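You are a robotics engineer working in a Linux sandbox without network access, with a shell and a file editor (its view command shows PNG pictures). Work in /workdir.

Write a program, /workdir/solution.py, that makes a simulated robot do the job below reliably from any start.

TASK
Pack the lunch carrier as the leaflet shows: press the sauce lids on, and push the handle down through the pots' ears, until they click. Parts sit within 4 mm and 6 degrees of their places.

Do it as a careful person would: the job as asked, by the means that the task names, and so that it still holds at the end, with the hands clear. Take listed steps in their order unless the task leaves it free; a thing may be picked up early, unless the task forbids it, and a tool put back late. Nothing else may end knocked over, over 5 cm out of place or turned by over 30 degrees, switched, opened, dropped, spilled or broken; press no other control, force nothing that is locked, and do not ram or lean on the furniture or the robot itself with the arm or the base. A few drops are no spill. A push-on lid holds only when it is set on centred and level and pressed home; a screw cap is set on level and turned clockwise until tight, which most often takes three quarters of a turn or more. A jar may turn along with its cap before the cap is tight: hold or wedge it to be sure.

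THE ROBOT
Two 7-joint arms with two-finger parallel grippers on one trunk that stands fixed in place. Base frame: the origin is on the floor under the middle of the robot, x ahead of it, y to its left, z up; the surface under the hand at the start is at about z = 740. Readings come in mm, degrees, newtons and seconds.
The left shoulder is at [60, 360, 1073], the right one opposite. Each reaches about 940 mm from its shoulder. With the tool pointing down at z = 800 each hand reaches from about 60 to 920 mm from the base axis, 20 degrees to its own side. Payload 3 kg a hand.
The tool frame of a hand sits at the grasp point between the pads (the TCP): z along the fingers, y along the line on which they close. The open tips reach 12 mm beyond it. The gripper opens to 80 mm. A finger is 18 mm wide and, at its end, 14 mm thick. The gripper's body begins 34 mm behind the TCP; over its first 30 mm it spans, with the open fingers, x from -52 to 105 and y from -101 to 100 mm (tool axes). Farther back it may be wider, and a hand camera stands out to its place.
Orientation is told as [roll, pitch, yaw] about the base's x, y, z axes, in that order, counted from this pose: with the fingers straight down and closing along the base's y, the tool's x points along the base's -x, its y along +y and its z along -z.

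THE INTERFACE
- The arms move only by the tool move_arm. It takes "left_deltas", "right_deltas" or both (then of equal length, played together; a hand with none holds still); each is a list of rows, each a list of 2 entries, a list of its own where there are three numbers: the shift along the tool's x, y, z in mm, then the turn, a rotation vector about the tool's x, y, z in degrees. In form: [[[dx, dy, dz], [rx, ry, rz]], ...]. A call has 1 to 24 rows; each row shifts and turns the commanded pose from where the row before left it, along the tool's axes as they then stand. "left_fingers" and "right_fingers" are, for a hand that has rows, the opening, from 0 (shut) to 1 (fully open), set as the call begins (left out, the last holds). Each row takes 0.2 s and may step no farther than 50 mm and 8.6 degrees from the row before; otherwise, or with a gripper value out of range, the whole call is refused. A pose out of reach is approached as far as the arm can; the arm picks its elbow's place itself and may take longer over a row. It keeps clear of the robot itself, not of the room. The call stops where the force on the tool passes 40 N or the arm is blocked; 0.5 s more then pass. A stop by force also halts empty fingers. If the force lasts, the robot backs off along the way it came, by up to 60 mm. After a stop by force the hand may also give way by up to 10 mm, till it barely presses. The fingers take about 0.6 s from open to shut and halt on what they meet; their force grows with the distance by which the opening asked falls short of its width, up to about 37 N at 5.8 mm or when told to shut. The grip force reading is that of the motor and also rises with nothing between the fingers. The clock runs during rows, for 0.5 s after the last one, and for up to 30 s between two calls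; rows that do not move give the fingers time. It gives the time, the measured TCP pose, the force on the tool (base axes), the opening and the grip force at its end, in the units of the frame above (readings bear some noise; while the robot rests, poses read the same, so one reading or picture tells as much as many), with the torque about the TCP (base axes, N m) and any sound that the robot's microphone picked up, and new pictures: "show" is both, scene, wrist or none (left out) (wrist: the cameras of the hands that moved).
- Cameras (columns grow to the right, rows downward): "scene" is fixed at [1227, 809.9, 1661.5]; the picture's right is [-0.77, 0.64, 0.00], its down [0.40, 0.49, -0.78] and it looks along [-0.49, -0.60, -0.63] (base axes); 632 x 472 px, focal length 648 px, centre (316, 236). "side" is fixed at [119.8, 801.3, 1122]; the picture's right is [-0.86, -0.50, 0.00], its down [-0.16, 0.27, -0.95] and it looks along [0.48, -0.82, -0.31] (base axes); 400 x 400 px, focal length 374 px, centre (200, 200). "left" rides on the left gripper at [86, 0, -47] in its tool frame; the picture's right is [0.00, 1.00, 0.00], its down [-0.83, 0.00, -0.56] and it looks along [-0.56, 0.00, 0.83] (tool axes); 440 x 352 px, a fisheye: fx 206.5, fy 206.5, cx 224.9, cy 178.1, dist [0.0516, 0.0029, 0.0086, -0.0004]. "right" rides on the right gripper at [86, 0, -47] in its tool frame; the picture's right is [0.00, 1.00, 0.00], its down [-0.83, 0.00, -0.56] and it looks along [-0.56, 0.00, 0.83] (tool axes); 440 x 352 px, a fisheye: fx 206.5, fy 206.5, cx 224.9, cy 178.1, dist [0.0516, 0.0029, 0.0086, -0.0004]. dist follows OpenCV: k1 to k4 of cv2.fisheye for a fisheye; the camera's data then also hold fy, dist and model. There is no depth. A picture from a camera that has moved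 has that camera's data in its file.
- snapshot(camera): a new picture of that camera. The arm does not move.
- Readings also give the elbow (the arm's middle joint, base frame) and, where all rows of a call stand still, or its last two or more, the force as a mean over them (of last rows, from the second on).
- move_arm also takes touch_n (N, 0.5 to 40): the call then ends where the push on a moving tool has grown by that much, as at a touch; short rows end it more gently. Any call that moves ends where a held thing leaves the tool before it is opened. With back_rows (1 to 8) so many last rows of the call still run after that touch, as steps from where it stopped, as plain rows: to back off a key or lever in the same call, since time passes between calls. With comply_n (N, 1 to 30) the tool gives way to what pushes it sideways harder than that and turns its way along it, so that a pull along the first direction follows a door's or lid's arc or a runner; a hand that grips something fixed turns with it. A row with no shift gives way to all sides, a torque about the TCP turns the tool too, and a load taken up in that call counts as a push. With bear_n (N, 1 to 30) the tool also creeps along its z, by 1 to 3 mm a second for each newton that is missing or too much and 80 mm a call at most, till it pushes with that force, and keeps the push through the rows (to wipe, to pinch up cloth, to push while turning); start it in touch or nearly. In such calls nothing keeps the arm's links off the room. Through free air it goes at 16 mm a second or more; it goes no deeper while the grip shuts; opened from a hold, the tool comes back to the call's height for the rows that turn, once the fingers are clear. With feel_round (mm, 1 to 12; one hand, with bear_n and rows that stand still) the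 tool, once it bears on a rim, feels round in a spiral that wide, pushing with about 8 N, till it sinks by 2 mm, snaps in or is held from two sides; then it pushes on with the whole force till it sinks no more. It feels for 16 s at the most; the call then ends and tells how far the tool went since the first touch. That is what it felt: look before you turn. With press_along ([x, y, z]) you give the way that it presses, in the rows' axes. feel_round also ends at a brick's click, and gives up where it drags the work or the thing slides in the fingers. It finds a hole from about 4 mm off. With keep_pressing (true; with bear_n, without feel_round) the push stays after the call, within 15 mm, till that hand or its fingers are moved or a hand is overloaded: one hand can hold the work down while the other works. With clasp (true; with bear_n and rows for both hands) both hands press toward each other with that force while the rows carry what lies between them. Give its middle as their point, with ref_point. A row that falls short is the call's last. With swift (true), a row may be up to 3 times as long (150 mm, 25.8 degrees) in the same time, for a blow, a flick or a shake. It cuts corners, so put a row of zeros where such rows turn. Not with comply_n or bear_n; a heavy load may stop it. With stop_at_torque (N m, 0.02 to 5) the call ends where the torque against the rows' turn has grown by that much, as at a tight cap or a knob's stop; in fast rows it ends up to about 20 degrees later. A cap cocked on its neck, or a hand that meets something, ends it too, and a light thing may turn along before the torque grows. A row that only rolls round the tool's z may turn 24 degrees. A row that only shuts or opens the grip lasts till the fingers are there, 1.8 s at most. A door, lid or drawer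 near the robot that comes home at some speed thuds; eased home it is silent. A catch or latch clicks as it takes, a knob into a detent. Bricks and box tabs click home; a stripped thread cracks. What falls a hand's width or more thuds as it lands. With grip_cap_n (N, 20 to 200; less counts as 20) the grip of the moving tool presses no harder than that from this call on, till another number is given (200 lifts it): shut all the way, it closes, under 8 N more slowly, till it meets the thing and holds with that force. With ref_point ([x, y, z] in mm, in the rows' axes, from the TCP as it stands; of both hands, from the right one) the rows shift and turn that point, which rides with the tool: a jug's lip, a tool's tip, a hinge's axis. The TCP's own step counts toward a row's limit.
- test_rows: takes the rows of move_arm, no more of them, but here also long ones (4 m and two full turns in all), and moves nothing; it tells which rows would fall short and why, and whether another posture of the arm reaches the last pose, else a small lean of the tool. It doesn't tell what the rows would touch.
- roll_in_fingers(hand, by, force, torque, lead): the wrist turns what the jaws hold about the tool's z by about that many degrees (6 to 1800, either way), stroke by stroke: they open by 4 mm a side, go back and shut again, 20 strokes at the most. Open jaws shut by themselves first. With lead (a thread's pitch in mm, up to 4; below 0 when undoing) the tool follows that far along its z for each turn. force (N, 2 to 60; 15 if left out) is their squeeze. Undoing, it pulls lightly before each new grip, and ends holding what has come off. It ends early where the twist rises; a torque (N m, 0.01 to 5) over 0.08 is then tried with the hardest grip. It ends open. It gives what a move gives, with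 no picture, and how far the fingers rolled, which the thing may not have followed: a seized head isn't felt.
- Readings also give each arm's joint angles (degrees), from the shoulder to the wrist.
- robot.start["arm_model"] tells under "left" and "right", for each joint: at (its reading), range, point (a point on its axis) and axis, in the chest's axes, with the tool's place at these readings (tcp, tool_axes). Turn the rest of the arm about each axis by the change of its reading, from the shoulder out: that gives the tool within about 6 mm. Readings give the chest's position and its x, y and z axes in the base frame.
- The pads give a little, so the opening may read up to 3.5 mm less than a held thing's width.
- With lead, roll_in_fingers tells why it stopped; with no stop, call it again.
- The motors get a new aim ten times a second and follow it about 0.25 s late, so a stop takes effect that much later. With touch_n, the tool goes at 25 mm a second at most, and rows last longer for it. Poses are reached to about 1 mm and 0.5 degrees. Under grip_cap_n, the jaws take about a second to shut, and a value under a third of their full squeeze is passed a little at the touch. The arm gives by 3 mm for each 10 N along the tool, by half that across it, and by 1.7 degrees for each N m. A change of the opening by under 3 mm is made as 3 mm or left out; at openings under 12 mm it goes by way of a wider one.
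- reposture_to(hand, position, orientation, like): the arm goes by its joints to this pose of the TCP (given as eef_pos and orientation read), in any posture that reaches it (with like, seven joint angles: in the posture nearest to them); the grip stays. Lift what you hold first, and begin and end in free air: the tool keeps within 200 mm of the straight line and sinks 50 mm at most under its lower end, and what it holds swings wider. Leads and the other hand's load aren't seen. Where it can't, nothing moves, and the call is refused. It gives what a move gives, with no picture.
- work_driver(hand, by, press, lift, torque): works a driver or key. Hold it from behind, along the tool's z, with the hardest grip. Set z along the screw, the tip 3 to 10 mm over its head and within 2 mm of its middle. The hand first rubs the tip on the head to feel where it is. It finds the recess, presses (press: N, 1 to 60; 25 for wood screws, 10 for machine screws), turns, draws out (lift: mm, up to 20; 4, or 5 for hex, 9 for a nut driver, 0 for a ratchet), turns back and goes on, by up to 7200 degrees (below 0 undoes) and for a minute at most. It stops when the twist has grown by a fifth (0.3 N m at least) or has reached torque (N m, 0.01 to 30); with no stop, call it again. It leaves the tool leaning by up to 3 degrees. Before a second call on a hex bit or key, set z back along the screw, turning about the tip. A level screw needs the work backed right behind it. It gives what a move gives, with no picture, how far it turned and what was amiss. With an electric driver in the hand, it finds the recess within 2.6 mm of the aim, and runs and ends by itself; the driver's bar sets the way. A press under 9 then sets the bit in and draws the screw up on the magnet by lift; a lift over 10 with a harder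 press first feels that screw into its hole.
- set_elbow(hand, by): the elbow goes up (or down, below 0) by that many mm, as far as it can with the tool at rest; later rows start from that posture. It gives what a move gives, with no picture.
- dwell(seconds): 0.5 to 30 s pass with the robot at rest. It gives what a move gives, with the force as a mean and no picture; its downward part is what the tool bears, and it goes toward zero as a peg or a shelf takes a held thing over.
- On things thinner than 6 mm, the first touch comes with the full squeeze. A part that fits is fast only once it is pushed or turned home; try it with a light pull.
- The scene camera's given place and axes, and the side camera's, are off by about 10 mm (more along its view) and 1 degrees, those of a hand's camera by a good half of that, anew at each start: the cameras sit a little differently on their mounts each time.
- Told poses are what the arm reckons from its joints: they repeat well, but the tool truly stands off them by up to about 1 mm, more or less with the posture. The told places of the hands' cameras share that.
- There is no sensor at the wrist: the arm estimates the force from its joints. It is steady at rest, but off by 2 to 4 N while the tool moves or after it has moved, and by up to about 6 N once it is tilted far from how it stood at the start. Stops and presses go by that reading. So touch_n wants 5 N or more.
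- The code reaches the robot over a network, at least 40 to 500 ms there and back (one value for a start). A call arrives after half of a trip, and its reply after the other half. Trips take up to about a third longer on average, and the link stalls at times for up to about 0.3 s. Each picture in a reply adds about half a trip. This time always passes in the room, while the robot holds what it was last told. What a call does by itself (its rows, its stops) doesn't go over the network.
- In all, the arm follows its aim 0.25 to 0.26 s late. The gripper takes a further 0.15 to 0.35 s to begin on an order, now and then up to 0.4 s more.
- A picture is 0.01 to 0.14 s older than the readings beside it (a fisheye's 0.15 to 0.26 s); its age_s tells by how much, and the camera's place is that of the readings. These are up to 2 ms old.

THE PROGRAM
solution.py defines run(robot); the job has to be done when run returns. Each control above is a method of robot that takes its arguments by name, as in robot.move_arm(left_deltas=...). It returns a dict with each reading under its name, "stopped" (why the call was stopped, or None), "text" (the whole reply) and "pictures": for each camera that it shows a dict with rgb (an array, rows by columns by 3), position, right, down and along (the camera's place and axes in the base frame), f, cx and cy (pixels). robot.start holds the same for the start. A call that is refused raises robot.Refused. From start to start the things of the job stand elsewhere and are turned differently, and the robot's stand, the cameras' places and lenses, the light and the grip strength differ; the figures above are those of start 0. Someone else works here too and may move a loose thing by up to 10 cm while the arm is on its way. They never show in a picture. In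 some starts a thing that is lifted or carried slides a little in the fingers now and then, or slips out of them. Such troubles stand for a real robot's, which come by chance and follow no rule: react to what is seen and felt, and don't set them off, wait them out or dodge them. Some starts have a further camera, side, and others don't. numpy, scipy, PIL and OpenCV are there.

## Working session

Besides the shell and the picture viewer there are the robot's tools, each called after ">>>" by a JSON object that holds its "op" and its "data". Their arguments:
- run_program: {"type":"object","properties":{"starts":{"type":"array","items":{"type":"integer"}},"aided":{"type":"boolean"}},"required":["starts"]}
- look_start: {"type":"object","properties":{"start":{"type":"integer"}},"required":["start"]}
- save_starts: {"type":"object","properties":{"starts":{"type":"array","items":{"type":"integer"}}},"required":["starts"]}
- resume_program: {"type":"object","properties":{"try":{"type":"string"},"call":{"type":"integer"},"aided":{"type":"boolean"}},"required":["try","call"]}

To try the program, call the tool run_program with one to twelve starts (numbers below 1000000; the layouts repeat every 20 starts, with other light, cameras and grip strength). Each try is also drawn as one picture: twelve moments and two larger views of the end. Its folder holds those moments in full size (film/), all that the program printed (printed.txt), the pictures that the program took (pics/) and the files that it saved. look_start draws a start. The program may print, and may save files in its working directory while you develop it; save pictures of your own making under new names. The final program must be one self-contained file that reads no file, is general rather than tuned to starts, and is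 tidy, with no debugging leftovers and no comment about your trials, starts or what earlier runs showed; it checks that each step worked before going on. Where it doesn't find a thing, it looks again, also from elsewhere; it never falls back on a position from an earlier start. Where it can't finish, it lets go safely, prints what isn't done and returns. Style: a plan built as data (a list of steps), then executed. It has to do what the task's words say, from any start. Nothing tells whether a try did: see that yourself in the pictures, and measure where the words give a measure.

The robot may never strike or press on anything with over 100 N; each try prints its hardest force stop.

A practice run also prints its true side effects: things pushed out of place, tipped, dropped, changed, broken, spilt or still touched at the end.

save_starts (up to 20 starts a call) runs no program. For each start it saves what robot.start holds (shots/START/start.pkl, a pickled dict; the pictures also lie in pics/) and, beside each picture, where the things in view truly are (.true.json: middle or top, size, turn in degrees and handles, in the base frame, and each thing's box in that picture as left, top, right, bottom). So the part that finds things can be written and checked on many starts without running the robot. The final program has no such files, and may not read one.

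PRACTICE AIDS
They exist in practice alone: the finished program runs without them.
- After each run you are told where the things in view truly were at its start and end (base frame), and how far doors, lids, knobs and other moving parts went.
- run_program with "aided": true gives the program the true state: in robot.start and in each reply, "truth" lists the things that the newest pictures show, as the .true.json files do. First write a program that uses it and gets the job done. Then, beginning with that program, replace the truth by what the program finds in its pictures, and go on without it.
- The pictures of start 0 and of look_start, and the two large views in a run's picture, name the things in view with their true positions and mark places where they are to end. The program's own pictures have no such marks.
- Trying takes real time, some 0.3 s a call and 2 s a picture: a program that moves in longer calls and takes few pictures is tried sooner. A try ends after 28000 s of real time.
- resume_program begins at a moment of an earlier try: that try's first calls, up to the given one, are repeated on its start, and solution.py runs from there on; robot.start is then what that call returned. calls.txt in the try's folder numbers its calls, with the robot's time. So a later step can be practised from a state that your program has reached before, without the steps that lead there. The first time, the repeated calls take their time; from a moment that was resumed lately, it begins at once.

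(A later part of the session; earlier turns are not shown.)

```bash
cd /workdir; cat dev/src/30_things.py dev/src/40_scene.py
```

```text
# ---------------------------------------------------------------- the carrier's parts

TABLE, BOARD = 740.0, 748.0
SURE = 0.45     # the agreement from which a fitted outline is believed


@dataclass
class Block:
    """A solid under a flat top: a box with rounded corners or, with `wall`, only its wall."""

    top: Pose
    half: tuple = (0.0, 0.0)
    radius: float = 0.0
    wall: float = 0.0
    depth: float = np.inf

    @property
    def points(self):
        ways = heading(np.arange(7.5, 360, 15) if self.radius else np.arange(45, 360, 90))
        rim = np.sign(ways) * (*self.half, 0) + self.radius * ways
        depths = np.linspace(0, self.depth, 2 + int(self.depth // 40))
        return self.top @ np.concatenate([rim - depth * UP for depth in depths])

    def beside(self, points):
        out = np.abs((self.top.inverse @ points)[..., :2]) - self.half
        return length(np.maximum(out, 0)) + np.minimum(out.max(-1), 0) - self.radius

    def distance(self, points):
        beside, above = self.beside(points), (points - self.top.place) @ self.top.axis
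        if self.wall:
            beside = np.abs(beside) - self.wall / 2
        return np.maximum(beside, np.maximum(above, -self.depth - above))


def disc(radius, height, x=0.0, wall=0.0):
    return Block(Pose((x, 0, height)), radius=radius, wall=wall, depth=height)


def box(x, half_x, half_y, height, depth=None):
    return Block(Pose((x, 0, height)), (half_x, half_y), depth=depth or height)


def pinches(height, leans, offset):
    """Leaning tool poses across a round thing, off its middle, that keep clear of a pot's wall."""
    return [Pose((offset * way, 0, height), attitude(0, lean * way)) for lean in leans for way in (1, -1)]


@dataclass
class Patch:
    """An area of one colour by which something is spotted from above."""

    test: object
    height: float = 0.0
    radius: float = 0.0
    half: tuple = (0.0, 0.0)
    yaws: tuple = (0,)


@dataclass(eq=False)
class Kind:
    """How one kind of part looks and is held. Lengths are in its own frame, z up from its underside."""

    name: str
    count: int
    radius: float           # of a circle round all of it
    foot: float             # radius of the face it stands on
    patch: Patch
    outline: list
    blocks: list
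    grips: list             # tool poses that hold it
    width: float            # what the fingers read when they hold it
    margin: float = 11.0    # how much wider they open to take it
    squeeze: float = 20.0
    drop: float = 0.0       # how far over its place it is let go, where the fingers can't go deeper
    shallow: tuple = ()     # lists of ever shallower grips, by which it is moved where it sits that deep
    play: tuple = (4, 4, 4, 6, 6, 0)    # how far its pose may be off from where it is expected
    near: float = 2.5       # how near to its place it is brought
    slack: float = 3.0      # how far it may stay short of its place as it is lowered
    sure: float = SURE      # the agreement from which it is believed where it wasn't expected
    askew: float = np.inf   # the tilt from which it is laid flat and gripped anew before it is set on
    perches: tuple = (4.5, 14, 23, 32)  # how high over the carrier's top part it lies if it has fallen there
    crown: tuple = ()       # further outlines, which show only away from the board
    round: bool = True      # if not, only a half turn leaves it looking the same
    ridges: np.ndarray = None
    wall: object = None     # colour test of its outer wall
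    side_outline: list = None   # its outline where it has toppled over
    side_patch: Patch = None    # and its colour then, if that is another

    def turnings(self, pose):
        return [pose.turned(degrees) for degrees in range(0, 360, 15 if self.round else 180)]

    def aligned(self, pose, other):
        """`pose`, turned as near to `other` as leaves the part looking the same."""
        yaw = (pose.inverse @ other).yaw
        return pose.turned(yaw if self.round else yaw - wrap(yaw, 180))

    def blocks_at(self, pose):
        return [replace(block, top=pose @ block.top) for block in self.blocks]


WOOD = tint((-0.27, -0.35), 0.13, 0.22)
GREY = tint((0.0, 0.0), 0.12, 0.14)
TABLE_TOP = tint((0.19, 0.15), 0.1, 0.12)
BOARD_PATCH = Patch(lambda rgb: WOOD(rgb) - TABLE_TOP(rgb), half=(160, 430), yaws=range(-6, 7))
LEAFLET_PATCH = Patch(lambda rgb: GREY(rgb) - TABLE_TOP(rgb), half=(25, 220), yaws=range(-24, 25, 2))

OVER_DIVIDERS = (pinches(31, (7, 14, 25), 5), pinches(32, (14,), 8.5) + pinches(32.5, (7,), 5))

POTATO = Kind(
    "potato", 4, radius=19.5, foot=0, patch=Patch(tint((-0.42, 0.16), 0.22, 0.25), 20, 17),
    outline=[ring(oval(0, 16.2, 19.2, 17.5), 1, like((-0.42, 0.16)), 36)],
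    blocks=[disc(19.5, 33)], grips=pinches(24.5, (7, 14, 25), 5), width=37.3, drop=10, shallow=OVER_DIVIDERS,
    play=(4, 4, 4, 0, 0, 0), near=2.2, sure=0.6)

# A potato is flat underneath. Its tan marks show how it lies: longitude, latitude, size and strength of each.
MARKS = vec((261, 79, 6, 0.21), (346, 69, 9, 0.19), (112, 48, 6, 0.23), (233, 42, 7, 0.25), (246, 30, 9, 0.29),
            (66, 13, 8, 0.40), (198, -9, 9, 0.31), (284, -9, 11, 0.42), (84, -17, 10, 0.42), (238, -18, 7, 0.27),
            (8, -23, 8, 0.39), (101, -32, 7, 0.25), (322, -35, 13, 0.36), (74, -40, 8, 0.36), (353, -41, 8, 0.39),
            (293, -46, 12, 0.28), (145, -54, 7, 0.31), (274, -72, 8, 0.39))
CORE = Pose(16.4 * UP)
ROLLING_GRIPS = [CORE @ Pose(axes=attitude(yaw, lean)) @ Pose(-8 * UP)
                 for yaw in range(0, 360, 15) for lean in (-25, -12, 0, 14, 28, 40)]
ON_SIDE_PLAY = (8, 8, 1, 0, 0, 15)

CORN = Kind(
    "corn slice", 4, radius=19, foot=18, patch=Patch(tint((-0.11, -0.31), 0.1, 0.2), 20, 17),
    outline=[ring([(18.55, 3), (18.55, 24)], 1, None, 36)], crown=[ring([(18.55, 24.5)], 1, yellowness, 36)],
    blocks=[disc(19, 26)], grips=pinches(27, (7, 14, 25), 5), width=35.6, drop=7.5, shallow=OVER_DIVIDERS, sure=0.55,
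    side_outline=flanks(CORE, 18.55, 18.55, 25))

CUP = Kind(
    "sauce cup", 2, radius=23, foot=19, patch=Patch(tint((-1.1, -0.2), 0.42, 0.4), 20, 19),
    outline=[ring([(19.9, 1), (23.1, 28.6)], 1, None, 36),
             ring([(21, 23.7), (21.4, 28.4)], -1, redness(0.2, 0.7, -1), 36)],
    blocks=[disc(23, 28)], grips=pinches(30, (5, 10, 20), 4.5), width=44.8,
    side_outline=flanks(CORE, 19.9, 23.1, 28), side_patch=Patch(GREY, 30, 17))

SAUCE_LID = Kind(
    "sauce lid", 2, radius=25.5, foot=25, patch=Patch(tint((-0.68, -0.75), 0.24, 0.72), 8, 24),
    outline=[ring([(25.5, 0.7), (25.5, 9.2)], 1, redness(0.2, 0.52), 36)],
    blocks=[disc(25.5, 9)], grips=[Pose(13.6 * UP, attitude())], width=49.4, drop=2.5, near=3, sure=0.55, askew=3)

EARS = np.concatenate(
    [ridge((x * 77.5, -9, 46), (x * 77.5, 9, 46), 10) for x in (1, -1)]
    + [ridge((x * 69, y, 46), (x * 76, y, 46), 5) for x in (1, -1) for y in (11.2, -11.2)])
DIVIDERS = np.concatenate([ridge(10 * way + 22 * UP, 56 * way + 22 * UP, 10) for way in heading(vec(0, 90, 180, 270))])
RINGS = np.array([(24.2 * way + vec(x, 0, 12.5), way) for x in (30, -30) for way in heading(np.arange(0, 360, 18))])
STOREY = 45.0

RED_LID = Kind(
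    "red lid", 1, radius=66, foot=62, patch=Patch(tint((-1.05, -0.05), 0.4, 0.25), 8, 60),
    outline=[ring([(61, 10.2)], 1, redness(0.2, 0.8)),
             ring([(11.4, 11.3), (11.7, 31)], 1, redness(0.2, 0.8, -1), 24)],
    blocks=[disc(66, 11), disc(12.5, 31)], grips=[Pose(26 * UP, attitude())], width=23.8, squeeze=200, near=1.8,
    perches=(STOREY, STOREY + 5))


def pot(name, wall, ridges, fittings):
    """A pot, ears along its x. It is held by the middle of one of its wall's 16 flats, which squares it."""
    return Kind(
        name, 1, radius=80, foot=58, patch=Patch(GREY, 44, 62),
        outline=[ring(oval(64.6, 47.6, 1.6, 2.45), side, darkness) for side in (1, -1)],
        blocks=[disc(64.3, 50, wall=3.6), disc(64, 4.5), box(72, 7, 12.5, 46), box(-72, 7, 12.5, 46), *fittings],
        grips=[Pose(64 * heading(at) + 42 * UP, attitude(at + way))
               for at in np.arange(33.75, 150, 22.5) for way in (90, -90)],
        width=2.2, margin=20, squeeze=200, play=(4, 4, 3, 3, 3, 0), near=1.6, round=False,
        perches=(STOREY, STOREY + 5), ridges=np.concatenate([EARS, ridges]), wall=wall)


QUARTERED = [box(0, 63, 1.5, 22), box(0, 1.5, 63, 22)]
BLUE_POT = pot("blue pot", tint((0.25, 0.5), 0.35, 0.35), DIVIDERS, QUARTERED)
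YELLOW_POT = pot("yellow pot", tint((-0.3, -1.3), 0.25, 0.6), DIVIDERS, QUARTERED)
GREEN_POT = pot("green pot", tint((0.5, -0.5), 0.5, 0.45), RINGS, [disc(24.2, 12.5, x, 2.5) for x in (30, -30)])

# The handle's frame sits in the middle of its bar, x along the bar, the legs reaching down its z.
LYING = np.array([[0.0, 0.0, 1.0], [1.0, 0.0, 0.0], [0.0, 1.0, 0.0]])
LEG = [(x, y, 0) for x in (-1.5, 1.5) for y in (-7.8, 7.8)]
HANDLE = Kind(
    "handle", 1, radius=80, foot=0, patch=Patch(black, 8, half=(7, 39), yaws=range(0, 180, 10)),
    outline=[*bar((72.5, 0, -8), (72.5, 0, -155), LEG, greyness), *bar((-72.5, 0, -8), (-72.5, 0, -155), LEG, greyness),
             *bar((-36, 0, 0), (36, 0, 0), [(0, y, z) for y in (-6.6, 6.6) for z in (-7.6, 7.6)], darkness, 14)],
    blocks=[box(0, 74, 8, 2, 4), box(0, 40, 8, 8, 16), box(72.5, 1.5, 8, 2, 175), box(-72.5, 1.5, 8, 2, 175)],
    grips=[Pose((x, 8.5, -22), LYING.T @ attitude(0, 35)) for x in (72.5, -72.5)],
    width=2.4, margin=19, squeeze=200, play=(3, 4, 4, 4, 1.5, 1.5), slack=12, perches=(64,), round=False)

POTS = (BLUE_POT, YELLOW_POT, GREEN_POT)
TIERS = (*POTS, RED_LID)
CONTENTS = (POTATO, CORN, CUP, SAUCE_LID)
KINDS = (*TIERS, HANDLE, *CONTENTS)


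@dataclass(eq=False)
class Thing:
    kind: Kind
    pose: Pose
    packed: bool = False    # it is in or on the carrier
    done: bool = False      # and was found to be in its place
    top: np.ndarray = field(default_factory=UP.copy)    # shows if it has rolled over; its pose is then taken as level

    @property
    def blocks(self):
        return self.kind.blocks_at(self.pose)

    @property
    def rolled(self):
        return angle_between(self.top, UP) > 15

    @property
    def toppled(self):
        return self.rolled and self.kind is not POTATO

    @property
    def opening(self):
        """In a pot there is less room for the fingers."""
        return self.kind.width + self.kind.margin - 5 * self.packed


# ---------------------------------------------------------------- finding things

class Chart:
    """Several views, laid over each other on level planes round a place."""

    CELL = 3.0

    def __init__(self, views, middle=(660, -150), half=(300, 720)):
        x, y = (np.arange(m - h, m + h, self.CELL) for m, h in zip(middle, half))
        self.grid = np.stack([*np.meshgrid(x, y, indexing="ij"), np.zeros((len(x), len(y)))], -1)
        self.views, self.planes = views, {}
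        self.area = Block(Pose((*middle[:2], 0)), half)

    def share(self, test, z):
        """How well each cell at height z passes a colour test; clear views count most."""
        if z not in self.planes:
            points = self.grid + z * UP
            weights = [view.sees(points) * view.clarity(points) ** 4 for view in self.views]
            self.planes[z] = [view.colours(points) for view in self.views], weights / (sum(weights) + 1e-4)
        return sum(test(rgb) * weight for rgb, weight in zip(*self.planes[z])).astype(np.float32)

    def spots(self, patch, floor=BOARD, hidden=()):
        """Level poses at which the chart shows a patch, the likeliest first; none under `hidden`."""
        share, reach = self.share(patch.test, floor + patch.height), patch.radius + length(vec(*patch.half))
        steps = np.arange(-((reach + 24) // self.CELL), (reach + 24) // self.CELL + 1) * self.CELL
        cells, scores = np.stack(np.broadcast_arrays(steps[:, None], steps, 0.0), -1), []
        for yaw in patch.yaws:
            out = Block(upright((0, 0, 0), yaw), patch.half, patch.radius).beside(cells)
            inside, around = (out > -24) & (out < 0), (out > patch.radius / 6) & (out < 21)
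            scores.append(cv2.filter2D(share, -1, inside / inside.sum() - around / around.sum(),
                                       borderType=cv2.BORDER_CONSTANT))
        scores = np.array(scores)
        for block in hidden:
            scores[:, block.distance(self.grid + (floor + 2) * UP) < 0] = 0
        while scores.max() > 0.28:
            k, i, j = np.unravel_index(scores.argmax(), scores.shape)
            scores[:, length(self.grid - self.grid[i, j]) < 1.7 * reach] = 0
            yield upright(self.grid[i, j] + floor * UP, patch.yaws[k])


def clearest(views, place):
    """Those views that show a place best."""
    clear = {view: view.clarity(place) * (1 if view.sees(place, margin=6) else 0.1) for view in views}
    return [view for view in sorted(clear, key=clear.get)[-4:] if clear[view] >= 0.55 * max(clear.values())]


def in_view(kind, pose, views):
    """The share of a part that at least one of the views shows."""
    points = pose @ np.concatenate([sweep.corners.mean(1) for sweep in kind.outline])
    return np.any([view.sees(points) for view in views], 0).mean()


def measure(kind, guess, views, spread, yaw_within=5):
    """Fits a part to the views; gives its pose and their agreement with it."""
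    pose, agreed = fit(kind.outline, guess, views, spread)
    if yaw_within and kind.ridges is not None:
        pose = fit_yaw(kind.ridges, pose, views, yaw_within)
    return pose, agreed


def measure_on_side(kind, spot, views):
    """Fits a part that lies on its side at a spot; gives a level pose, its x toward the top, and the agreement."""
    place = spot.place + (kind.foot + kind.radius) / 2 * UP - CORE.place
    fits = (fit(kind.side_outline, upright(place, yaw), views, ON_SIDE_PLAY) for yaw in range(0, 360, 20))
    return max(fits, key=lambda f: f[1])


def potato_top(pose, views):
    """The way a potato's top points: straight up, unless its marks match much better another way."""
    ways = globe(137.5 * np.arange(700), np.degrees(np.arcsin(np.linspace(1, -0.999, 700))))
    longitude, latitude, size, strength = MARKS.T
    skins = np.stack([np.exp((ways @ globe(longitude + yaw, latitude).T - 1) / np.radians(size) ** 2) @ strength
                      for yaw in range(0, 360, 5)], 1)
    lies = np.array([swing(UP, way).T for way in ways])
    points, tan, weight = (pose @ CORE).place + ways * (19.2, 19.2, 17) @ lies, 0, 1e-9
    for view in views:
        facing = (unit(view.camera.place - points) * (ways @ lies)).sum(-1)
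        seen = np.clip(facing - 0.35, 0, 0.35) * view.sees(points) / length(view.camera.place - pose.place)
        tan, weight = tan - seen * hue(view.colours(points))[..., 1], weight + seen
    tan, weight = tan / weight, weight / weight.sum(1, keepdims=True)
    tan -= (weight * tan).sum(1, keepdims=True)
    spread = (weight * tan ** 2).sum(1, keepdims=True) * (weight @ skins ** 2 - (weight @ skins) ** 2)
    match = ((weight * tan) @ skins / np.sqrt(spread + 1e-9)).max(1)
    return ways[match.argmax()] if match.max() > max(0.75, match[:4].max() + 0.1) else UP


def find_top(thing, views, agreed):
    """Finds how a potato or a corn slice lies; `agreed` tells how well it fits the views as standing."""
    if thing.kind is POTATO:
        thing.top = potato_top(thing.pose, views)
    elif thing.kind is CORN and agreed < 0.75:
        pose, agreed_on_side = measure_on_side(CORN, thing.pose, views)
        if agreed_on_side > max(agreed + 0.04, CORN.sure):
            thing.pose, thing.top = pose, heading(pose.yaw)


def wall_share(kind, place, views):
    """How much of a pot's outer wall, where the views face it, has the colour of this kind."""
    outward = heading(np.arange(0, 360, 6))
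    points, seen = place + 65 * outward + 22 * UP, [np.zeros(5)]
    for view in views:
        faced = view.sees(points) & ((unit(view.camera.place - points) * outward).sum(-1) > 0.3)
        seen.append(kind.wall(view.colours(points))[faced])
    return np.concatenate(seen).mean()


def rough_pots(views):
    """Where the pots stand, roughly, by a camera whose seat is not yet known."""
    fits = [fit(BLUE_POT.outline, spot, clearest(views, spot.place), (15, 15, 25, 0, 0, 0), (16, 10, 6, 4))
            for spot in itertools.islice(Chart(views).spots(BLUE_POT.patch), 8)]
    return [pose.at_height(BOARD) for pose, agreed in sorted(fits, key=lambda f: -f[1])[:len(POTS)] if agreed > 0.3]


def calibrate(lens, views):
    """Finds how a camera truly sits on its hand, from the pots' rims seen from many sides."""
    pots = rough_pots(views)
    change = np.zeros(6 + 2 * len(pots))

    def apply(x):
        lens.seat = x[:6]
        for view in views:
            view.reseat()
        return [pose.shifted((*shift, 0)) for pose, shift in zip(pots, x[6:].reshape(-1, 2))]

    def misfits(x):
        return np.concatenate([e.misfit(pose) for group, pose in zip(edges, apply(x)) for e in group])

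    if not pots:
        return False
    for reach in (16, 10, 6, 4, 3, 2):
        edges = [[Edges(view, sweep, pose, reach) for view in views for sweep in BLUE_POT.outline]
                 for pose in apply(change)]
        change = solve(misfits, change, np.repeat((10, 1, 20), (3, 3, len(change) - 6)), max(0.5, reach / 5))
    return max(agreement(group, pose) for group, pose in zip(edges, apply(change))) > SURE


class Scene:
    """What is known of the work place: the board, the leaflet and every part seen so far."""

    def __init__(self, board, leaflet_foot):
        self.board = Block(board, BOARD_PATCH.half)
        self.leaflet = Block(leaflet_foot @ Pose((-25, 0, 0), turn((0, -55, 0))) @ Pose((150, 0, 0)), (160, 230))
        self.things = []

    def all(self, kind):
        return [thing for thing in self.things if thing.kind is kind]

    @property
    def top(self):
        """The pot or lid that is uppermost on the carrier."""
        return max((t for t in self.things if t.packed and t.kind in TIERS), key=lambda t: t.pose.place[2])

    def blocks(self, but=None):
        """All that a hand must keep off; fingertips may come close to the board and the table."""
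        ground = [replace(self.board, top=self.board.top.shifted(-3 * UP)), Block(Pose((0, 0, TABLE - 3)), (3e3, 3e3))]
        return [*ground, self.leaflet, *(block for thing in self.things if thing is not but for block in thing.blocks)]

    def rests(self, kind, spot):
        """The ways in which a part may lie at a spot, each with how far its pose may be off."""
        if kind is HANDLE:
            spot = spot.at_height(BOARD + 8)
            return [(spot.turned(side) @ Pose(axes=LYING), (10, 0, 10, 0, 5, 0)) for side in (0, 180)]
        out, steps = self.board.beside(spot.place), 4 * np.eye(3)
        rests = [(spot.at_height(z), (8, 8, 0.5, 0.3, 0.3, 0))
                 for z, possible in ((BOARD, out < 8), (TABLE, out > kind.foot - 8)) if possible]
        if kind.foot and -20 < out < kind.foot + 8:
            outward = unit(self.board.beside(spot.place + steps) - self.board.beside(spot.place - steps))
            tilt = np.arctan2(BOARD - TABLE, kind.foot + max(out - 0.3 * kind.patch.height, -3))
            place = spot.at_height(TABLE).place + np.sin(tilt) * (kind.foot * UP - kind.patch.height * outward)
            rests.append((Pose(place, turn(np.cross(UP, outward) * np.degrees(tilt))), (8, 8, 2, 6, 6, 0)))
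        return rests

    def examine(self, kind, spot, views):
        """The best fit of a part that lies at a spot on the board or the table; a level one is favoured."""
        fits = [measure(kind, guess, views, spread, 90 if kind.wall else 0) for guess, spread in self.rests(kind, spot)]
        return max(fits, key=lambda f: f[1] - 0.04 * (abs(wrap(f[0].tilt, 90)) > 0.5))

    def sightings(self, kind, chart, clarity):
        """The poses of the loose parts of a kind that a chart shows with some clarity, the surest first."""
        covers = [t for t in self.things if t.kind in TIERS and t.kind is not kind and (t.packed or not kind.wall)]
        hidden = [self.leaflet] + [Block(thing.pose.shifted(50 * UP), radius=66) for thing in covers]
        fits = [self.examine(kind, spot, clearest(chart.views, spot.place))
                for spot in itertools.islice(chart.spots(kind.patch, hidden=hidden), kind.count + 3)
                if not kind.wall or wall_share(kind, spot.place, chart.views) > 0.15
                or any(apart(spot.place, thing.pose.place) < 15 for thing in self.all(kind))]
        poses = []
        for pose, agreed in sorted(fits, key=lambda f: -f[1]):
            new = all(apart(pose.place, other.place) > kind.radius for other in poses)
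            real = agreed > kind.sure and self.leaflet.distance(pose.place) > 0
            clear = max(view.clarity(pose.place) for view in chart.views) > clarity
            if new and real and clear and in_view(kind, pose, chart.views) > 0.5:
                poses.append(pose)
        return poses

    def notice(self, chart, clarity=0.2):
        """Brings the loose parts in and near a chart up to date; gives those that it shows."""
        seen = []
        for kind in KINDS:
            loose = [t for t in self.all(kind) if not t.packed and chart.area.beside(t.pose.place) < 100]
            unknown = kind.count - len(self.all(kind))
            poses = self.sightings(kind, chart, clarity)[:len(loose) + unknown] if loose or unknown else []
            loose += [Thing(kind, Pose()) for _ in range(len(poses) - len(loose))]
            gaps = np.array([[apart(pose.place, thing.pose.place) ** 0.5 for thing in loose] for pose in poses])
            for i, j in zip(*linear_sum_assignment(gaps.reshape(len(poses), len(loose)))):
                loose[j].pose = poses[i]
                seen.append(loose[j])
            self.things += [thing for thing in seen if thing not in self.things]
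        return seen

    def strays(self, kind, views):
        """The parts that lie in or on the carrier's top without having been found in their places."""
        top = self.top.pose.place
        done = [Block(thing.pose.shifted(50 * UP), radius=kind.radius) for thing in self.all(kind) if thing.done]
        for spot in Chart(views, top, (120, 120)).spots(kind.patch, top[2] + np.mean(kind.perches), done):
            fits = [fit(kind.outline + list(kind.crown), spot.turned(90).at_height(top[2] + z), views, kind.play)
                    for z in kind.perches]
            pose, agreed = max(fits, key=lambda f: f[1])
            seated = upright(pose.place, pose.yaw).at_height(top[2] + kind.perches[0])
            if length(pose.place - seated.place) < 2.5 and pose.tilt < 5:
                pose = seated
            if agreed > SURE and apart(pose.place, top) < 60:
                yield Thing(kind, fit_yaw(kind.ridges, pose, views, 90) if kind.wall else pose, packed=True)

    def toppled(self, kind, chart):
        """The parts that lie on their sides on the board or the table."""
        others = [Block(thing.pose.shifted(50 * UP), radius=thing.kind.foot + 10)
                  for thing in self.things if thing.packed or thing.kind is not kind]
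        spots = chart.spots(kind.side_patch or kind.patch, hidden=[self.leaflet, *others])
        for spot in itertools.islice(spots, kind.count + 3):
            views, floor = clearest(chart.views, spot.place), BOARD if self.board.beside(spot.place) < 0 else TABLE
            pose, agreed = measure_on_side(kind, spot.at_height(floor), views)
            if agreed > max(0.7, self.examine(kind, spot, views)[1] + 0.08) and self.leaflet.distance(pose.place) > 0:
                yield Thing(kind, pose, top=heading(pose.yaw))

    def take_stock(self, kind, chart):
        """Keeps, of the loose parts of a kind, only those that a chart shows, standing or toppled."""
        self.things = [thing for thing in self.things if not thing.toppled]
        seen = self.notice(chart)
        toppled = list(self.toppled(kind, chart)) if kind.side_outline else []
        standing = [t for t in seen if all(apart(t.pose.place, other.pose.place) > kind.radius for other in toppled)]
        self.things = [t for t in self.things if t.packed or t in standing or t.kind is not kind]
        self.things += toppled[:kind.count - len(self.all(kind))]

    def shift_carrier(self, change):
        for thing in self.things:
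            if thing.packed:
                thing.pose = change @ thing.pose

    def follow_carrier(self, views, turning=True):
        """Measures the carrier by its top, looking round if it has moved; tells if it was found."""
        top, floor = self.top, self.top.pose.place[2]
        others = [Block(t.pose.shifted(200 * UP), radius=50) for t in self.things if t.kind.wall and not t.packed]
        spots = Chart(views, top.pose.place, (160, 160)).spots(top.kind.patch, floor, others)
        for guess in itertools.chain([top.pose], itertools.islice(spots, 3)):
            pose, agreed = fit(top.kind.outline, guess, clearest(views, guess.place), (8, 8, 0, 0, 0, 0))
            if agreed > SURE:
                within, most = (4, 1) if apart(pose.place, top.pose.place) < 3 else (90, 90)
                self.shift_carrier(Pose(pose.at_height(floor).place - top.pose.place))
                pot = top if top.kind.wall else self.all(GREEN_POT)[0]
                level = upright(pot.pose.place, pot.pose.yaw)
                turned = level.inverse @ fit_yaw(pot.kind.ridges if pot is top else EARS, level, views, within)
                self.shift_carrier(level.turned(turning * np.clip(turned.yaw, -most, most)) @ level.inverse)
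                return True
        return False

    def free_places(self, thing):
        """Poses on the board at which a part can be set down, with room all round."""
        if thing.kind is HANDLE:
            return [thing.pose]
        xs, ys = (np.arange(-half, half, 25) for half in vec(*self.board.half) - max(thing.kind.foot, 25) - 15)
        places = self.board.top @ vec(*itertools.product(xs, ys, [0]))
        room = np.min([block.distance(places + 4 * UP) for block in self.blocks(thing)[2:]], 0) - thing.kind.radius
        return [Pose(place) for place in places[room > min(45, room.max() - 10)]]
```

```bash
cd /workdir; cat runs/03[6-9]_start*/log.txt | grep -E "^FINDTOP" | awk '{print $3, $NF}' | awk '{t=$2; c=(t<30||t>150)?"standing":"lying"; print $1, c}' | sort | uniq -c; echo; grep -E "^FINDTOP" runs/03[6-9]_start*/log.txt | awk '{t=$NF; s=(t<30||t>150); if (($3=="True" && s) || ($3=="False" && !s)) print}' | cut -c1-200; echo; grep -E "^TOPPLED" runs/03[6-9]_start*/log.txt | awk '{t=$NF; if (t<60||t>120) print}' | cut -c1-200; echo; cat dev/devlog.py | grep -n -A12 "find_top"
```

```text
      1 False lying
     10 False standing
     24 True lying

runs/039_start1256/log.txt:FINDTOP 0.69 False corn slice[ 555.9 -384.   746.5]y75.3t11.2 | true-est [-0.9 -4.3  6.8] tilt 90

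runs/036_start1200/log.txt:TOPPLED 0.67 corn slice[844.1   1.7 742.2]y101.4t0.0 n1 | true-est [-139.1 -242.7    5.8] tilt 0
runs/036_start1200/log.txt:TOPPLED 0.57 corn slice[844.3   2.4 742.2]y-93.6t0.0 n3 | true-est [-139.3 -243.4    5.8] tilt 0
runs/036_start1200/log.txt:TOPPLED 0.46 corn slice[857.2   5.4 742.7]y-79.5t0.0 n4 | true-est [-152.2 -246.4    5.3] tilt 0
runs/036_start1206/log.txt:TOPPLED 0.60 corn slice[ 866.1 -139.1  742.7]y-72.9t0.0 n2 | true-est [-306.1 -135.9    5.3] tilt 0
runs/036_start1206/log.txt:TOPPLED 0.64 corn slice[ 863.6 -133.5  742.6]y-62.9t0.0 n2 | true-est [-303.6 -141.5    5.4] tilt 0
runs/036_start1206/log.txt:TOPPLED 0.64 corn slice[ 863.8 -133.4  742.6]y116.8t0.0 n2 | true-est [-303.8 -141.6    5.4] tilt 0
runs/036_start1206/log.txt:TOPPLED 0.63 corn slice[ 863.4 -133.6  742.6]y120.0t0.0 n2 | true-est [-303.4 -141.4    5.4] tilt 0
runs/036_start1211/log.txt:TOPPLED 0.28 sauce cup[396.  557.8 744.6]y96.1t0.0 n1 | true-est [ 164.  -372.8    3.4] tilt 0
runs/036_start1211/log.txt:TOPPLED 0.48 sauce cup[387.1 -70.  744.7]y-89.6t0.0 n3 | true-est [163.9  49.   13.3] tilt 15
runs/036_start1211/log.txt:TOPPLED 0.39 sauce cup[ 388.9 -579.3  744.7]y97.0t0.0 n2 | true-est [162.1 558.3  13.3] tilt 15
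runs/036_start1211/log.txt:TOPPLED 0.50 sauce cup[387.2 -42.4 744.7]y91.7t0.0 n3 | true-est [163.8  21.4  13.3] tilt 15
runs/036_start1211/log.txt:TOPPLED 0.47 sauce cup[ 830.4 -329.   745.6]y-26.6t0.0 n2 | true-est [-279.4  308.    12.4] tilt 15
runs/036_start1211/log.txt:TOPPLED 0.54 sauce cup[ 838.  -306.   745.4]y119.2t0.0 n4 | true-est [-287.   285.    12.6] tilt 15
runs/036_start1211/log.txt:TOPPLED 0.37 sauce cup[782.2  16.1 744.3]y-66.5t0.0 n3 | true-est [-231.2  -37.1   13.7] tilt 15
runs/036_start1211/log.txt:TOPPLED 0.51 sauce cup[ 836.  -233.3  745. ]y22.4t0.0 n3 | true-est [-285.   212.3   13. ] tilt 15
runs/036_start1211/log.txt:TOPPLED 0.14 sauce cup[396.  557.8 744.6]y96.1t0.0 n2 | true-est [ 164.  -372.8    3.4] tilt 0
runs/036_start1211/log.txt:TOPPLED 0.45 sauce cup[ 847.1 -351.4  744.7]y93.8t0.0 n3 | true-est [-296.1  330.4   13.3] tilt 15
runs/036_start1211/log.txt:TOPPLED 0.38 sauce cup[954.5 571.6 745.1]y-104.8t0.0 n3 | true-est [-394.5 -386.6    2.9] tilt 0
runs/036_start1211/log.txt:TOPPLED 0.53 sauce cup[808.6  31.  744.6]y10.6t0.0 n4 | true-est [-257.6  -52.    13.4] tilt 15
runs/036_start1211/log.txt:TOPPLED 0.54 sauce cup[953.6 507.4 744.6]y94.2t0.0 n3 | true-est [-393.6 -322.4    3.4] tilt 0
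runs/036_start1211/log.txt:TOPPLED 0.40 sauce cup[ 849.7 -333.6  745.1]y175.7t0.0 n4 | true-est [-298.7  312.6   12.9] tilt 15
runs/036_start1211/log.txt:TOPPLED 0.55 sauce cup[ 840.1 -230.9  745.1]y-155.6t0.0 n4 | true-est [-289.1  209.9   12.9] tilt 15
runs/036_start1211/log.txt:TOPPLED 0.27 sauce cup[395.9 552.5 744.6]y90.9t0.0 n1 | true-est [ 207.1 -365.5    3.4] tilt 0
runs/036_start1211/log.txt:TOPPLED 0.47 sauce cup[387.2 -71.  744.8]y-86.9t0.0 n3 | true-est [163.8  50.   13.2] tilt 15
runs/036_start1211/log.txt:TOPPLED 0.41 sauce cup[ 388.8 -576.   744.7]y98.1t0.0 n2 | true-est [162.2 555.   13.3] tilt 15
runs/036_start1211/log.txt:TOPPLED 0.48 sauce cup[387.6 -44.9 744.7]y-95.9t0.0 n3 | true-est [163.4  23.9  13.3] tilt 15
runs/036_start1211/log.txt:TOPPLED 0.49 sauce cup[ 846.7 -351.   745. ]y92.5t0.0 n1 | true-est [-295.7  330.    13. ] tilt 15
runs/036_start1211/log.txt:TOPPLED 0.40 sauce cup[768.   38.1 744.3]y153.2t0.0 n3 | true-est [-165.   148.9    3.7] tilt 0
runs/036_start1211/log.txt:TOPPLED 0.45 sauce cup[ 846.7 -334.8  745.3]y-25.2t0.0 n3 | true-est [-295.7  313.8   12.7] tilt 15
runs/036_start1211/log.txt:TOPPLED 0.63 sauce cup[ 837.9 -300.5  745.6]y113.3t0.0 n4 | true-est [-286.9  279.5   12.4] tilt 15
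runs/036_start1211/log.txt:TOPPLED 0.14 sauce cup[395.9 552.5 744.6]y90.9t0.0 n2 | true-est [ 207.1 -365.5    3.4] tilt 0
runs/036_start1211/log.txt:TOPPLED 0.50 sauce cup[ 838.2 -232.   745.2]y-156.4t0.0 n3 | true-est [-287.2  211.    12.8] tilt 15
runs/036_start1211/log.txt:TOPPLED 0.39 sauce cup[954.6 556.7 745.2]y114.5t0.0 n3 | true-est [-351.6 -369.7    2.8] tilt 0
runs/036_start1211/log.txt:TOPPLED 0.54 sauce cup[808.9  30.9 744.8]y9.9t0.0 n4 | true-est [-205.9  156.1    3.2] tilt 0
runs/036_start1211/log.txt:TOPPLED 0.50 sauce cup[954.8 507.1 744.9]y97.7t0.0 n3 | true-est [-351.8 -320.1    3.1] tilt 0
runs/036_start1211/log.txt:TOPPLED 0.39 sauce cup[ 850.  -333.6  745.1]y175.0t0.0 n4 | true-est [-299.   312.6   12.9] tilt 15
runs/036_start1211/log.txt:TOPPLED 0.52 sauce cup[ 839.9 -231.   745.3]y-155.0t0.0 n4 | true-est [-288.9  210.    12.7] tilt 15
runs/037_start1235/log.txt:TOPPLED sauce cup[389.7 399.5 744.8]y94.3t0.0 | true-est [176.3  -5.5  -0.8] tilt 15
runs/039_start1253/log.txt:TOPPLED sauce cup[913.7 554.7 744.9]y5.1t0.0 | true-est [-349.7 -265.7    0.1] tilt 17
runs/039_start1255/log.txt:TOPPLED sauce cup[ 399.7 -861.4  744.8]y60.8t0.0 | true-est [241.3 842.4  98.2] tilt 0
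runs/039_start1258/log.txt:TOPPLED sauce cup[387.  500.7 744.8]y94.7t0.0 | true-est [ 195.  -242.7    3.2] tilt 0
```

```bash
cd /workdir; grep -n -E "^(TAG|PRINT|ROLL|FINDTOP|TOPPLED|TOOK|CHECK|HOLD)" runs/039_start1256/log.txt | sed -n '/inspect yellow/,$p' | cut -c1-210 | head -70; echo ......; grep -n -E "^(TAG|PRINT|ROLL|FINDTOP|TOPPLED|TOOK|CHECK|SCENE)" runs/039_start1246/log.txt | sed -n '/inspect yellow/,$p' | cut -c1-200 | tail -30
```

```text
266:TAG inspect yellow pot
269:CHECK yellow pot err [0.1 0.  0. ]y-0.5t0.0 agree 0.92 shift [-0.4  0.2] | true-est [ 0.5  0.2 -0.1] tilt 0 yaw -0.2
270:TAG topple corn slice[ 488.3 -175.6  748.1]y-0.0t0.0
271:TAG take left cost 0 corn slice[ 488.3 -175.6  748.1]y-0.0t0.0 pick [ 489.2 -172.3  771.8]rpy[   0.  -25. -105.] put [ 489.2 -172.3  771.8]rpy[   0.  -25. -105.]
281:TOOK True corn slice[ 488.5 -176.1  748.2]y-0.0t0.1 | true-est [ 0.5  0.1 25.8] tilt 0
286:PRINT a corn slice into each quarter of the yellow pot: INJECTED
289:TAG survey corn slice
306:TOPPLED corn slice[ 582.9 -156.1  750.2]y41.4t0.0 | true-est [0.1 1.1 2.8] tilt 90
310:ROLL 90 -> 80 right cost 111 corn slice[ 582.9 -156.1  750.2]y41.4t0.0 pick [ 581.6 -157.2  774.4]rpy[ -0. -12.  41.] put [ 554.1 -394.3  771.7]rpy[ -0. -25.  75.]
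311:TAG take right cost 111 corn slice[ 582.9 -156.1  750.2]y41.4t0.0 pick [ 581.6 -157.2  774.4]rpy[ -0. -12.  41.] put [ 554.1 -394.3  771.7]rpy[ -0. -25.  75.]
321:TOOK True corn slice[ 584.4 -154.4  750.5]y41.3t0.0 | true-est [-1.4 -0.6 27.5] tilt 90
322:TAG aside [ 556.  -387.4  748.4]y75.0t13.0
330:TAG take right cost 27 corn slice[ 555. -391.  748.]y0.0t0.0 pick [ 553.7 -395.8  775. ]rpy[ 0. -7. 75.] put [617.7 -27.3 824.7]rpy[  0.  -7. 134.]
335:FINDTOP 0.69 False corn slice[ 555.9 -384.   746.5]y75.3t11.2 | true-est [-0.9 -4.3  6.8] tilt 90
340:TOOK True corn slice[ 555.9 -384.   746.5]y75.3t11.2 | true-est [-0.9 -4.3 31.8] tilt 90
341:TAG set corn slice
344:HOLD corn slice slide 0.0 agree 0.62 used False | true-est [ 3.8 -4.   6.5] tilt 101
353:TAG inspect corn slice
357:FINDTOP 0.57 True corn slice[614.3 -23.3 800. ]y134.4t0.0 | true-est [-0.3  0.3  3. ] tilt 90
358:CHECK corn slice err [-0.2 -0.4  2.3]y-0.0t0.1 agree 0.41 shift [-0.7  0.4] | true-est [-0.   0.1  3. ] tilt 90
359:ROLL 90 -> 90 right cost inf corn slice[614.  -23.1 800. ]y134.4t0.0 pick [616.4 -25.5 823.6]rpy[  0. -25. 134.] put [ 501.6 -141.   771.7]rpy[  0. -25.   0.]
360:PRINT a corn slice into each quarter of the yellow pot: no hand can right the toppled corn slice
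363:TAG survey corn slice
385:TAG inspect corn slice
389:FINDTOP 0.40 True corn slice[613.6 -23.7 799.4]y134.2t0.0 | true-est [0.4 0.7 3.6] tilt 90
390:CHECK corn slice err [ 0.1 -0.3  1.7]y-0.0t0.1 agree 0.37 shift [-1.1  0.8] | true-est [0.9 0.3 3.6] tilt 90
391:ROLL 90 -> 90 right cost inf corn slice[613.1 -23.3 799.4]y134.2t0.0 pick [615.5 -25.8 823. ]rpy[  0. -25. 134.] put [ 501.6 -141.   771.7]rpy[  0. -25.   0.]
392:PRINT a corn slice into each quarter of the yellow pot: no hand can right the toppled corn slice
395:TAG survey corn slice
440:TAG inspect corn slice
444:FINDTOP 0.38 True corn slice[613.2 -23.2 799.4]y134.6t0.0 | true-est [0.8 0.2 3.6] tilt 90
445:CHECK corn slice err [ 0.4 -0.3  1.8]y-0.0t0.1 agree 0.36 shift [-1.5  1.1] | true-est [ 1.1 -0.1  3.6] tilt 90
446:ROLL 90 -> 90 right cost inf corn slice[612.9 -22.9 799.4]y134.6t0.0 pick [615.2 -25.3 823.1]rpy[  0. -25. 135.] put [ 501.6 -141.   771.7]rpy[  0. -25.   0.]
447:PRINT a corn slice into each quarter of the yellow pot: no hand can right the toppled corn slice
450:TAG survey corn slice
517:TAG inspect corn slice
521:FINDTOP 0.43 True corn slice[612.7 -22.6 799.5]y-45.4t0.0 | true-est [ 1.3 -0.4  3.5] tilt 90
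522:CHECK corn slice err [ 0.3 -0.3  1.8]y-0.0t0.1 agree 0.39 shift [-1.6  1.1] | true-est [ 1.4 -0.4  3.5] tilt 90
523:ROLL 90 -> 90 right cost inf corn slice[612.6 -22.6 799.5]y-45.4t0.0 pick [610.2 -20.2 823.1]rpy[ -0. -25. -45.] put [ 476.6 -141.   771.7]rpy[  0. -25.   0.]
524:PRINT a corn slice into each quarter of the yellow pot: no hand can right the toppled corn slice
527:TAG survey corn slice
594:TAG inspect corn slice
598:FINDTOP 0.48 True corn slice[612.9 -23.1 799.6]y134.5t0.0 | true-est [1.1 0.1 3.4] tilt 90
599:CHECK corn slice err [ 0.1 -0.3  2. ]y-0.0t0.1 agree 0.37 shift [-1.6  1.6] | true-est [ 1.1 -0.4  3.4] tilt 90
600:ROLL 90 -> 90 right cost inf corn slice[612.9 -22.6 799.6]y134.5t0.0 pick [615.2 -25.  823.3]rpy[  0. -25. 134.] put [ 476.6 -141.   771.7]rpy[  0. -25.   0.]
601:PRINT a corn slice into each quarter of the yellow pot: no hand can right the toppled corn slice
604:TAG survey corn slice
671:TAG inspect corn slice
675:FINDTOP 0.50 True corn slice[612.8 -22.8 799.5]y134.2t0.0 | true-est [ 1.2 -0.2  3.5] tilt 90
676:CHECK corn slice err [-0.1 -0.2  1.9]y-0.0t0.1 agree 0.34 shift [-1.7  1.8] | true-est [ 1.3 -0.4  3.5] tilt 90
677:ROLL 90 -> 90 right cost inf corn slice[612.7 -22.6 799.5]y134.2t0.0 pick [615.1 -25.  823.2]rpy[  0. -25. 134.] put [ 476.6 -141.   771.7]rpy[  0. -25.   0.]
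678:PRINT a corn slice into each quarter of the yellow pot: no hand can right the toppled corn slice
681:TAG survey corn slice
748:TAG inspect corn slice
752:FINDTOP 0.44 True corn slice[612.6 -22.3 799.4]y-46.4t0.0 | true-est [ 1.4 -0.7  3.6] tilt 90
753:CHECK corn slice err [ 0.1 -0.1  1.7]y-0.0t0.1 agree 0.37 shift [-1.5  1.7] | true-est [ 1.2 -0.7  3.6] tilt 90
754:ROLL 90 -> 90 right cost inf corn slice[612.8 -22.3 799.4]y-46.4t0.0 pick [610.4 -19.9 823. ]rpy[  0. -25. -46.] put [ 476.6 -141.   771.7]rpy[  0. -25.   0.]
755:PRINT a corn slice into each quarter of the yellow pot: no hand can right the toppled corn slice
758:TAG survey corn slice
825:TAG inspect corn slice
829:FINDTOP 0.47 True corn slice[612.7 -22.3 799.5]y-45.0t0.0 | true-est [ 1.3 -0.7  3.5] tilt 90
830:CHECK corn slice err [ 0.  -0.3  1.9]y-0.0t0.1 agree 0.34 shift [-1.7  2.1] | true-est [ 1.5 -1.   3.5] tilt 90
831:ROLL 90 -> 90 right cost inf corn slice[612.5 -22.  799.5]y-45.0t0.0 pick [610.2 -19.6 823.2]rpy[  0. -25. -45.] put [ 476.6 -141.   771.7]rpy[  0. -25.   0.]
832:PRINT a corn slice into each quarter of the yellow pot: no hand can right the toppled corn slice
835:TAG survey corn slice
902:TAG inspect corn slice
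906:FINDTOP 0.48 True corn slice[612.5 -22.1 799.6]y134.3t0.0 | true-est [ 1.5 -0.9  3.4] tilt 90
907:CHECK corn slice err [-0.1 -0.1  2. ]y-0.0t0.1 agree 0.33 shift [-1.8  2.5] | true-est [ 1.5 -1.4  3.4] tilt 90
908:ROLL 90 -> 90 right cost inf corn slice[612.5 -21.6 799.6]y134.3t0.0 pick [614.8 -24.1 823.3]rpy[  0. -25. 134.] put [ 476.6 -141.   771.7]rpy[  0. -25.   0.]
909:PRINT a corn slice into each quarter of the yellow pot: no hand can right the toppled corn slice
......
314:TAG inspect corn slice
318:CHECK corn slice err [-0.3 -1.   0. ]y0.0t0.0 agree 0.89 shift [ 0.5 -0.7] | true-est [ 0.9 -0.5  0.5] tilt 0
319:TAG topple corn slice[ 705.4 -367.   747.8]y0.0t0.0
320:TAG take right cost 0 corn slice[ 705.4 -367.   747.8]y0.0t0.0 pick [ 702.  -367.   771.5]rpy[  0. -25.   0.] put [ 702.  -367.   771.5]rpy[  0. -25.   0.]
329:TOOK True corn slice[ 705.  -366.6  748.3]y0.0t0.0 | true-est [-0.9 -1.4 24.7] tilt 0
335:TAG take right cost 33 corn slice[ 509.3 -297.9  748. ]y0.0t0.0 pick [ 510.6 -302.7  775. ]rpy[ -0.  -7. 105.] put [ 662.6 -125.1  824.4]rpy[ 0. -7. 46.]
341:FINDTOP 0.71 False corn slice[ 509.  -297.1  748.2]y105.0t0.0 | true-est [ 0.  -0.9 -0.2] tilt 0
346:TOOK True corn slice[ 509.  -297.1  748.2]y105.0t0.0 | true-est [ 0.  -0.9 24.8] tilt 0
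347:TAG set corn slice
359:TAG inspect corn slice
363:CHECK corn slice err [-0.2 -0.2  0. ]y-0.0t0.0 agree 0.89 shift [ 0.7 -0.6] | true-est [ 0.4 -1.   0.6] tilt 0
365:TAG take right cost 65 corn slice[ 636.4 -276.2  748. ]y0.0t0.0 pick [ 639.9 -279.7  775. ]rpy[  0.  14. -45.] put [ 616.9 -172.1  824.5]rpy[ 0. 14. 46.]
370:PRINT a corn slice into each quarter of the yellow pot: the corn slice can't be made out from near
373:TAG survey corn slice
388:TOPPLED corn slice[ 631.7 -275.8  750.1]y114.4t0.0 | true-est [ 0.3 -2.2  2.9] tilt 90
411:TOPPLED corn slice[ 632.1 -276.2  749.7]y-63.4t0.0 | true-est [-0.1 -1.8  3.3] tilt 90
434:TOPPLED corn slice[ 632.  -276.8  749.6]y-62.5t0.0 | true-est [-0.  -1.2  3.4] tilt 90
441:SCENE green pot[523.4  25.5 748.4]y-90.0t0.1 red lid[745.9 205.2 747.3]y-0.0t0.2 handle[ 680.6 -484.3  756. ]y89.8t90.0 sauce cup[619.5 159.3 748.2]y0.0t0.1 sauce cup[561.3 235.3 748. ]y-0.0t0.1 s
443:ROLL 90 -> 65 right cost 54 corn slice[ 632.  -276.8  749.6]y-62.5t0.0 pick [ 634.4 -281.4  772.1]rpy[  0.  40. -62.] put [ 580.  -343.4  771.7]rpy[  0. -25.  90.]
444:TAG take right cost 54 corn slice[ 632.  -276.8  749.6]y-62.5t0.0 pick [ 634.4 -281.4  772.1]rpy[  0.  40. -62.] put [ 580.  -343.4  771.7]rpy[  0. -25.  90.]
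453:TOOK True corn slice[ 633.4 -277.2  749.4]y-64.1t0.0 | true-est [-0.4  0.2 29.6] tilt 90
454:TAG aside [ 580.  -325.1  757.5]y90.0t65.0
463:TAG take right cost 30 corn slice[ 579.6 -340.2  748. ]y0.0t0.0 pick [ 580.9 -335.4  775. ]rpy[ 0.  7. 75.] put [ 618.2 -171.9  824.5]rpy[ 0.  7. 46.]
472:TOOK True corn slice[ 578.4 -346.5  748. ]y75.0t0.0 | true-est [-0.4 -1.5 25. ] tilt 0
473:TAG set corn slice
485:TAG inspect corn slice
489:CHECK corn slice err [ 0.7 -1.1  0. ]y-0.0t0.0 agree 0.85 shift [ 0.4 -0.9] | true-est [-0.5 -1.1  0.5] tilt 0
491:PRINT a corn slice into each quarter of the yellow pot: no loose corn slice is known
494:TAG survey corn slice
559:PRINT Not done: a corn slice into each quarter of the yellow pot; the green pot onto the yellow one; a sauce cup into each ring of the green pot. Reason: a corn slice is missing.
```

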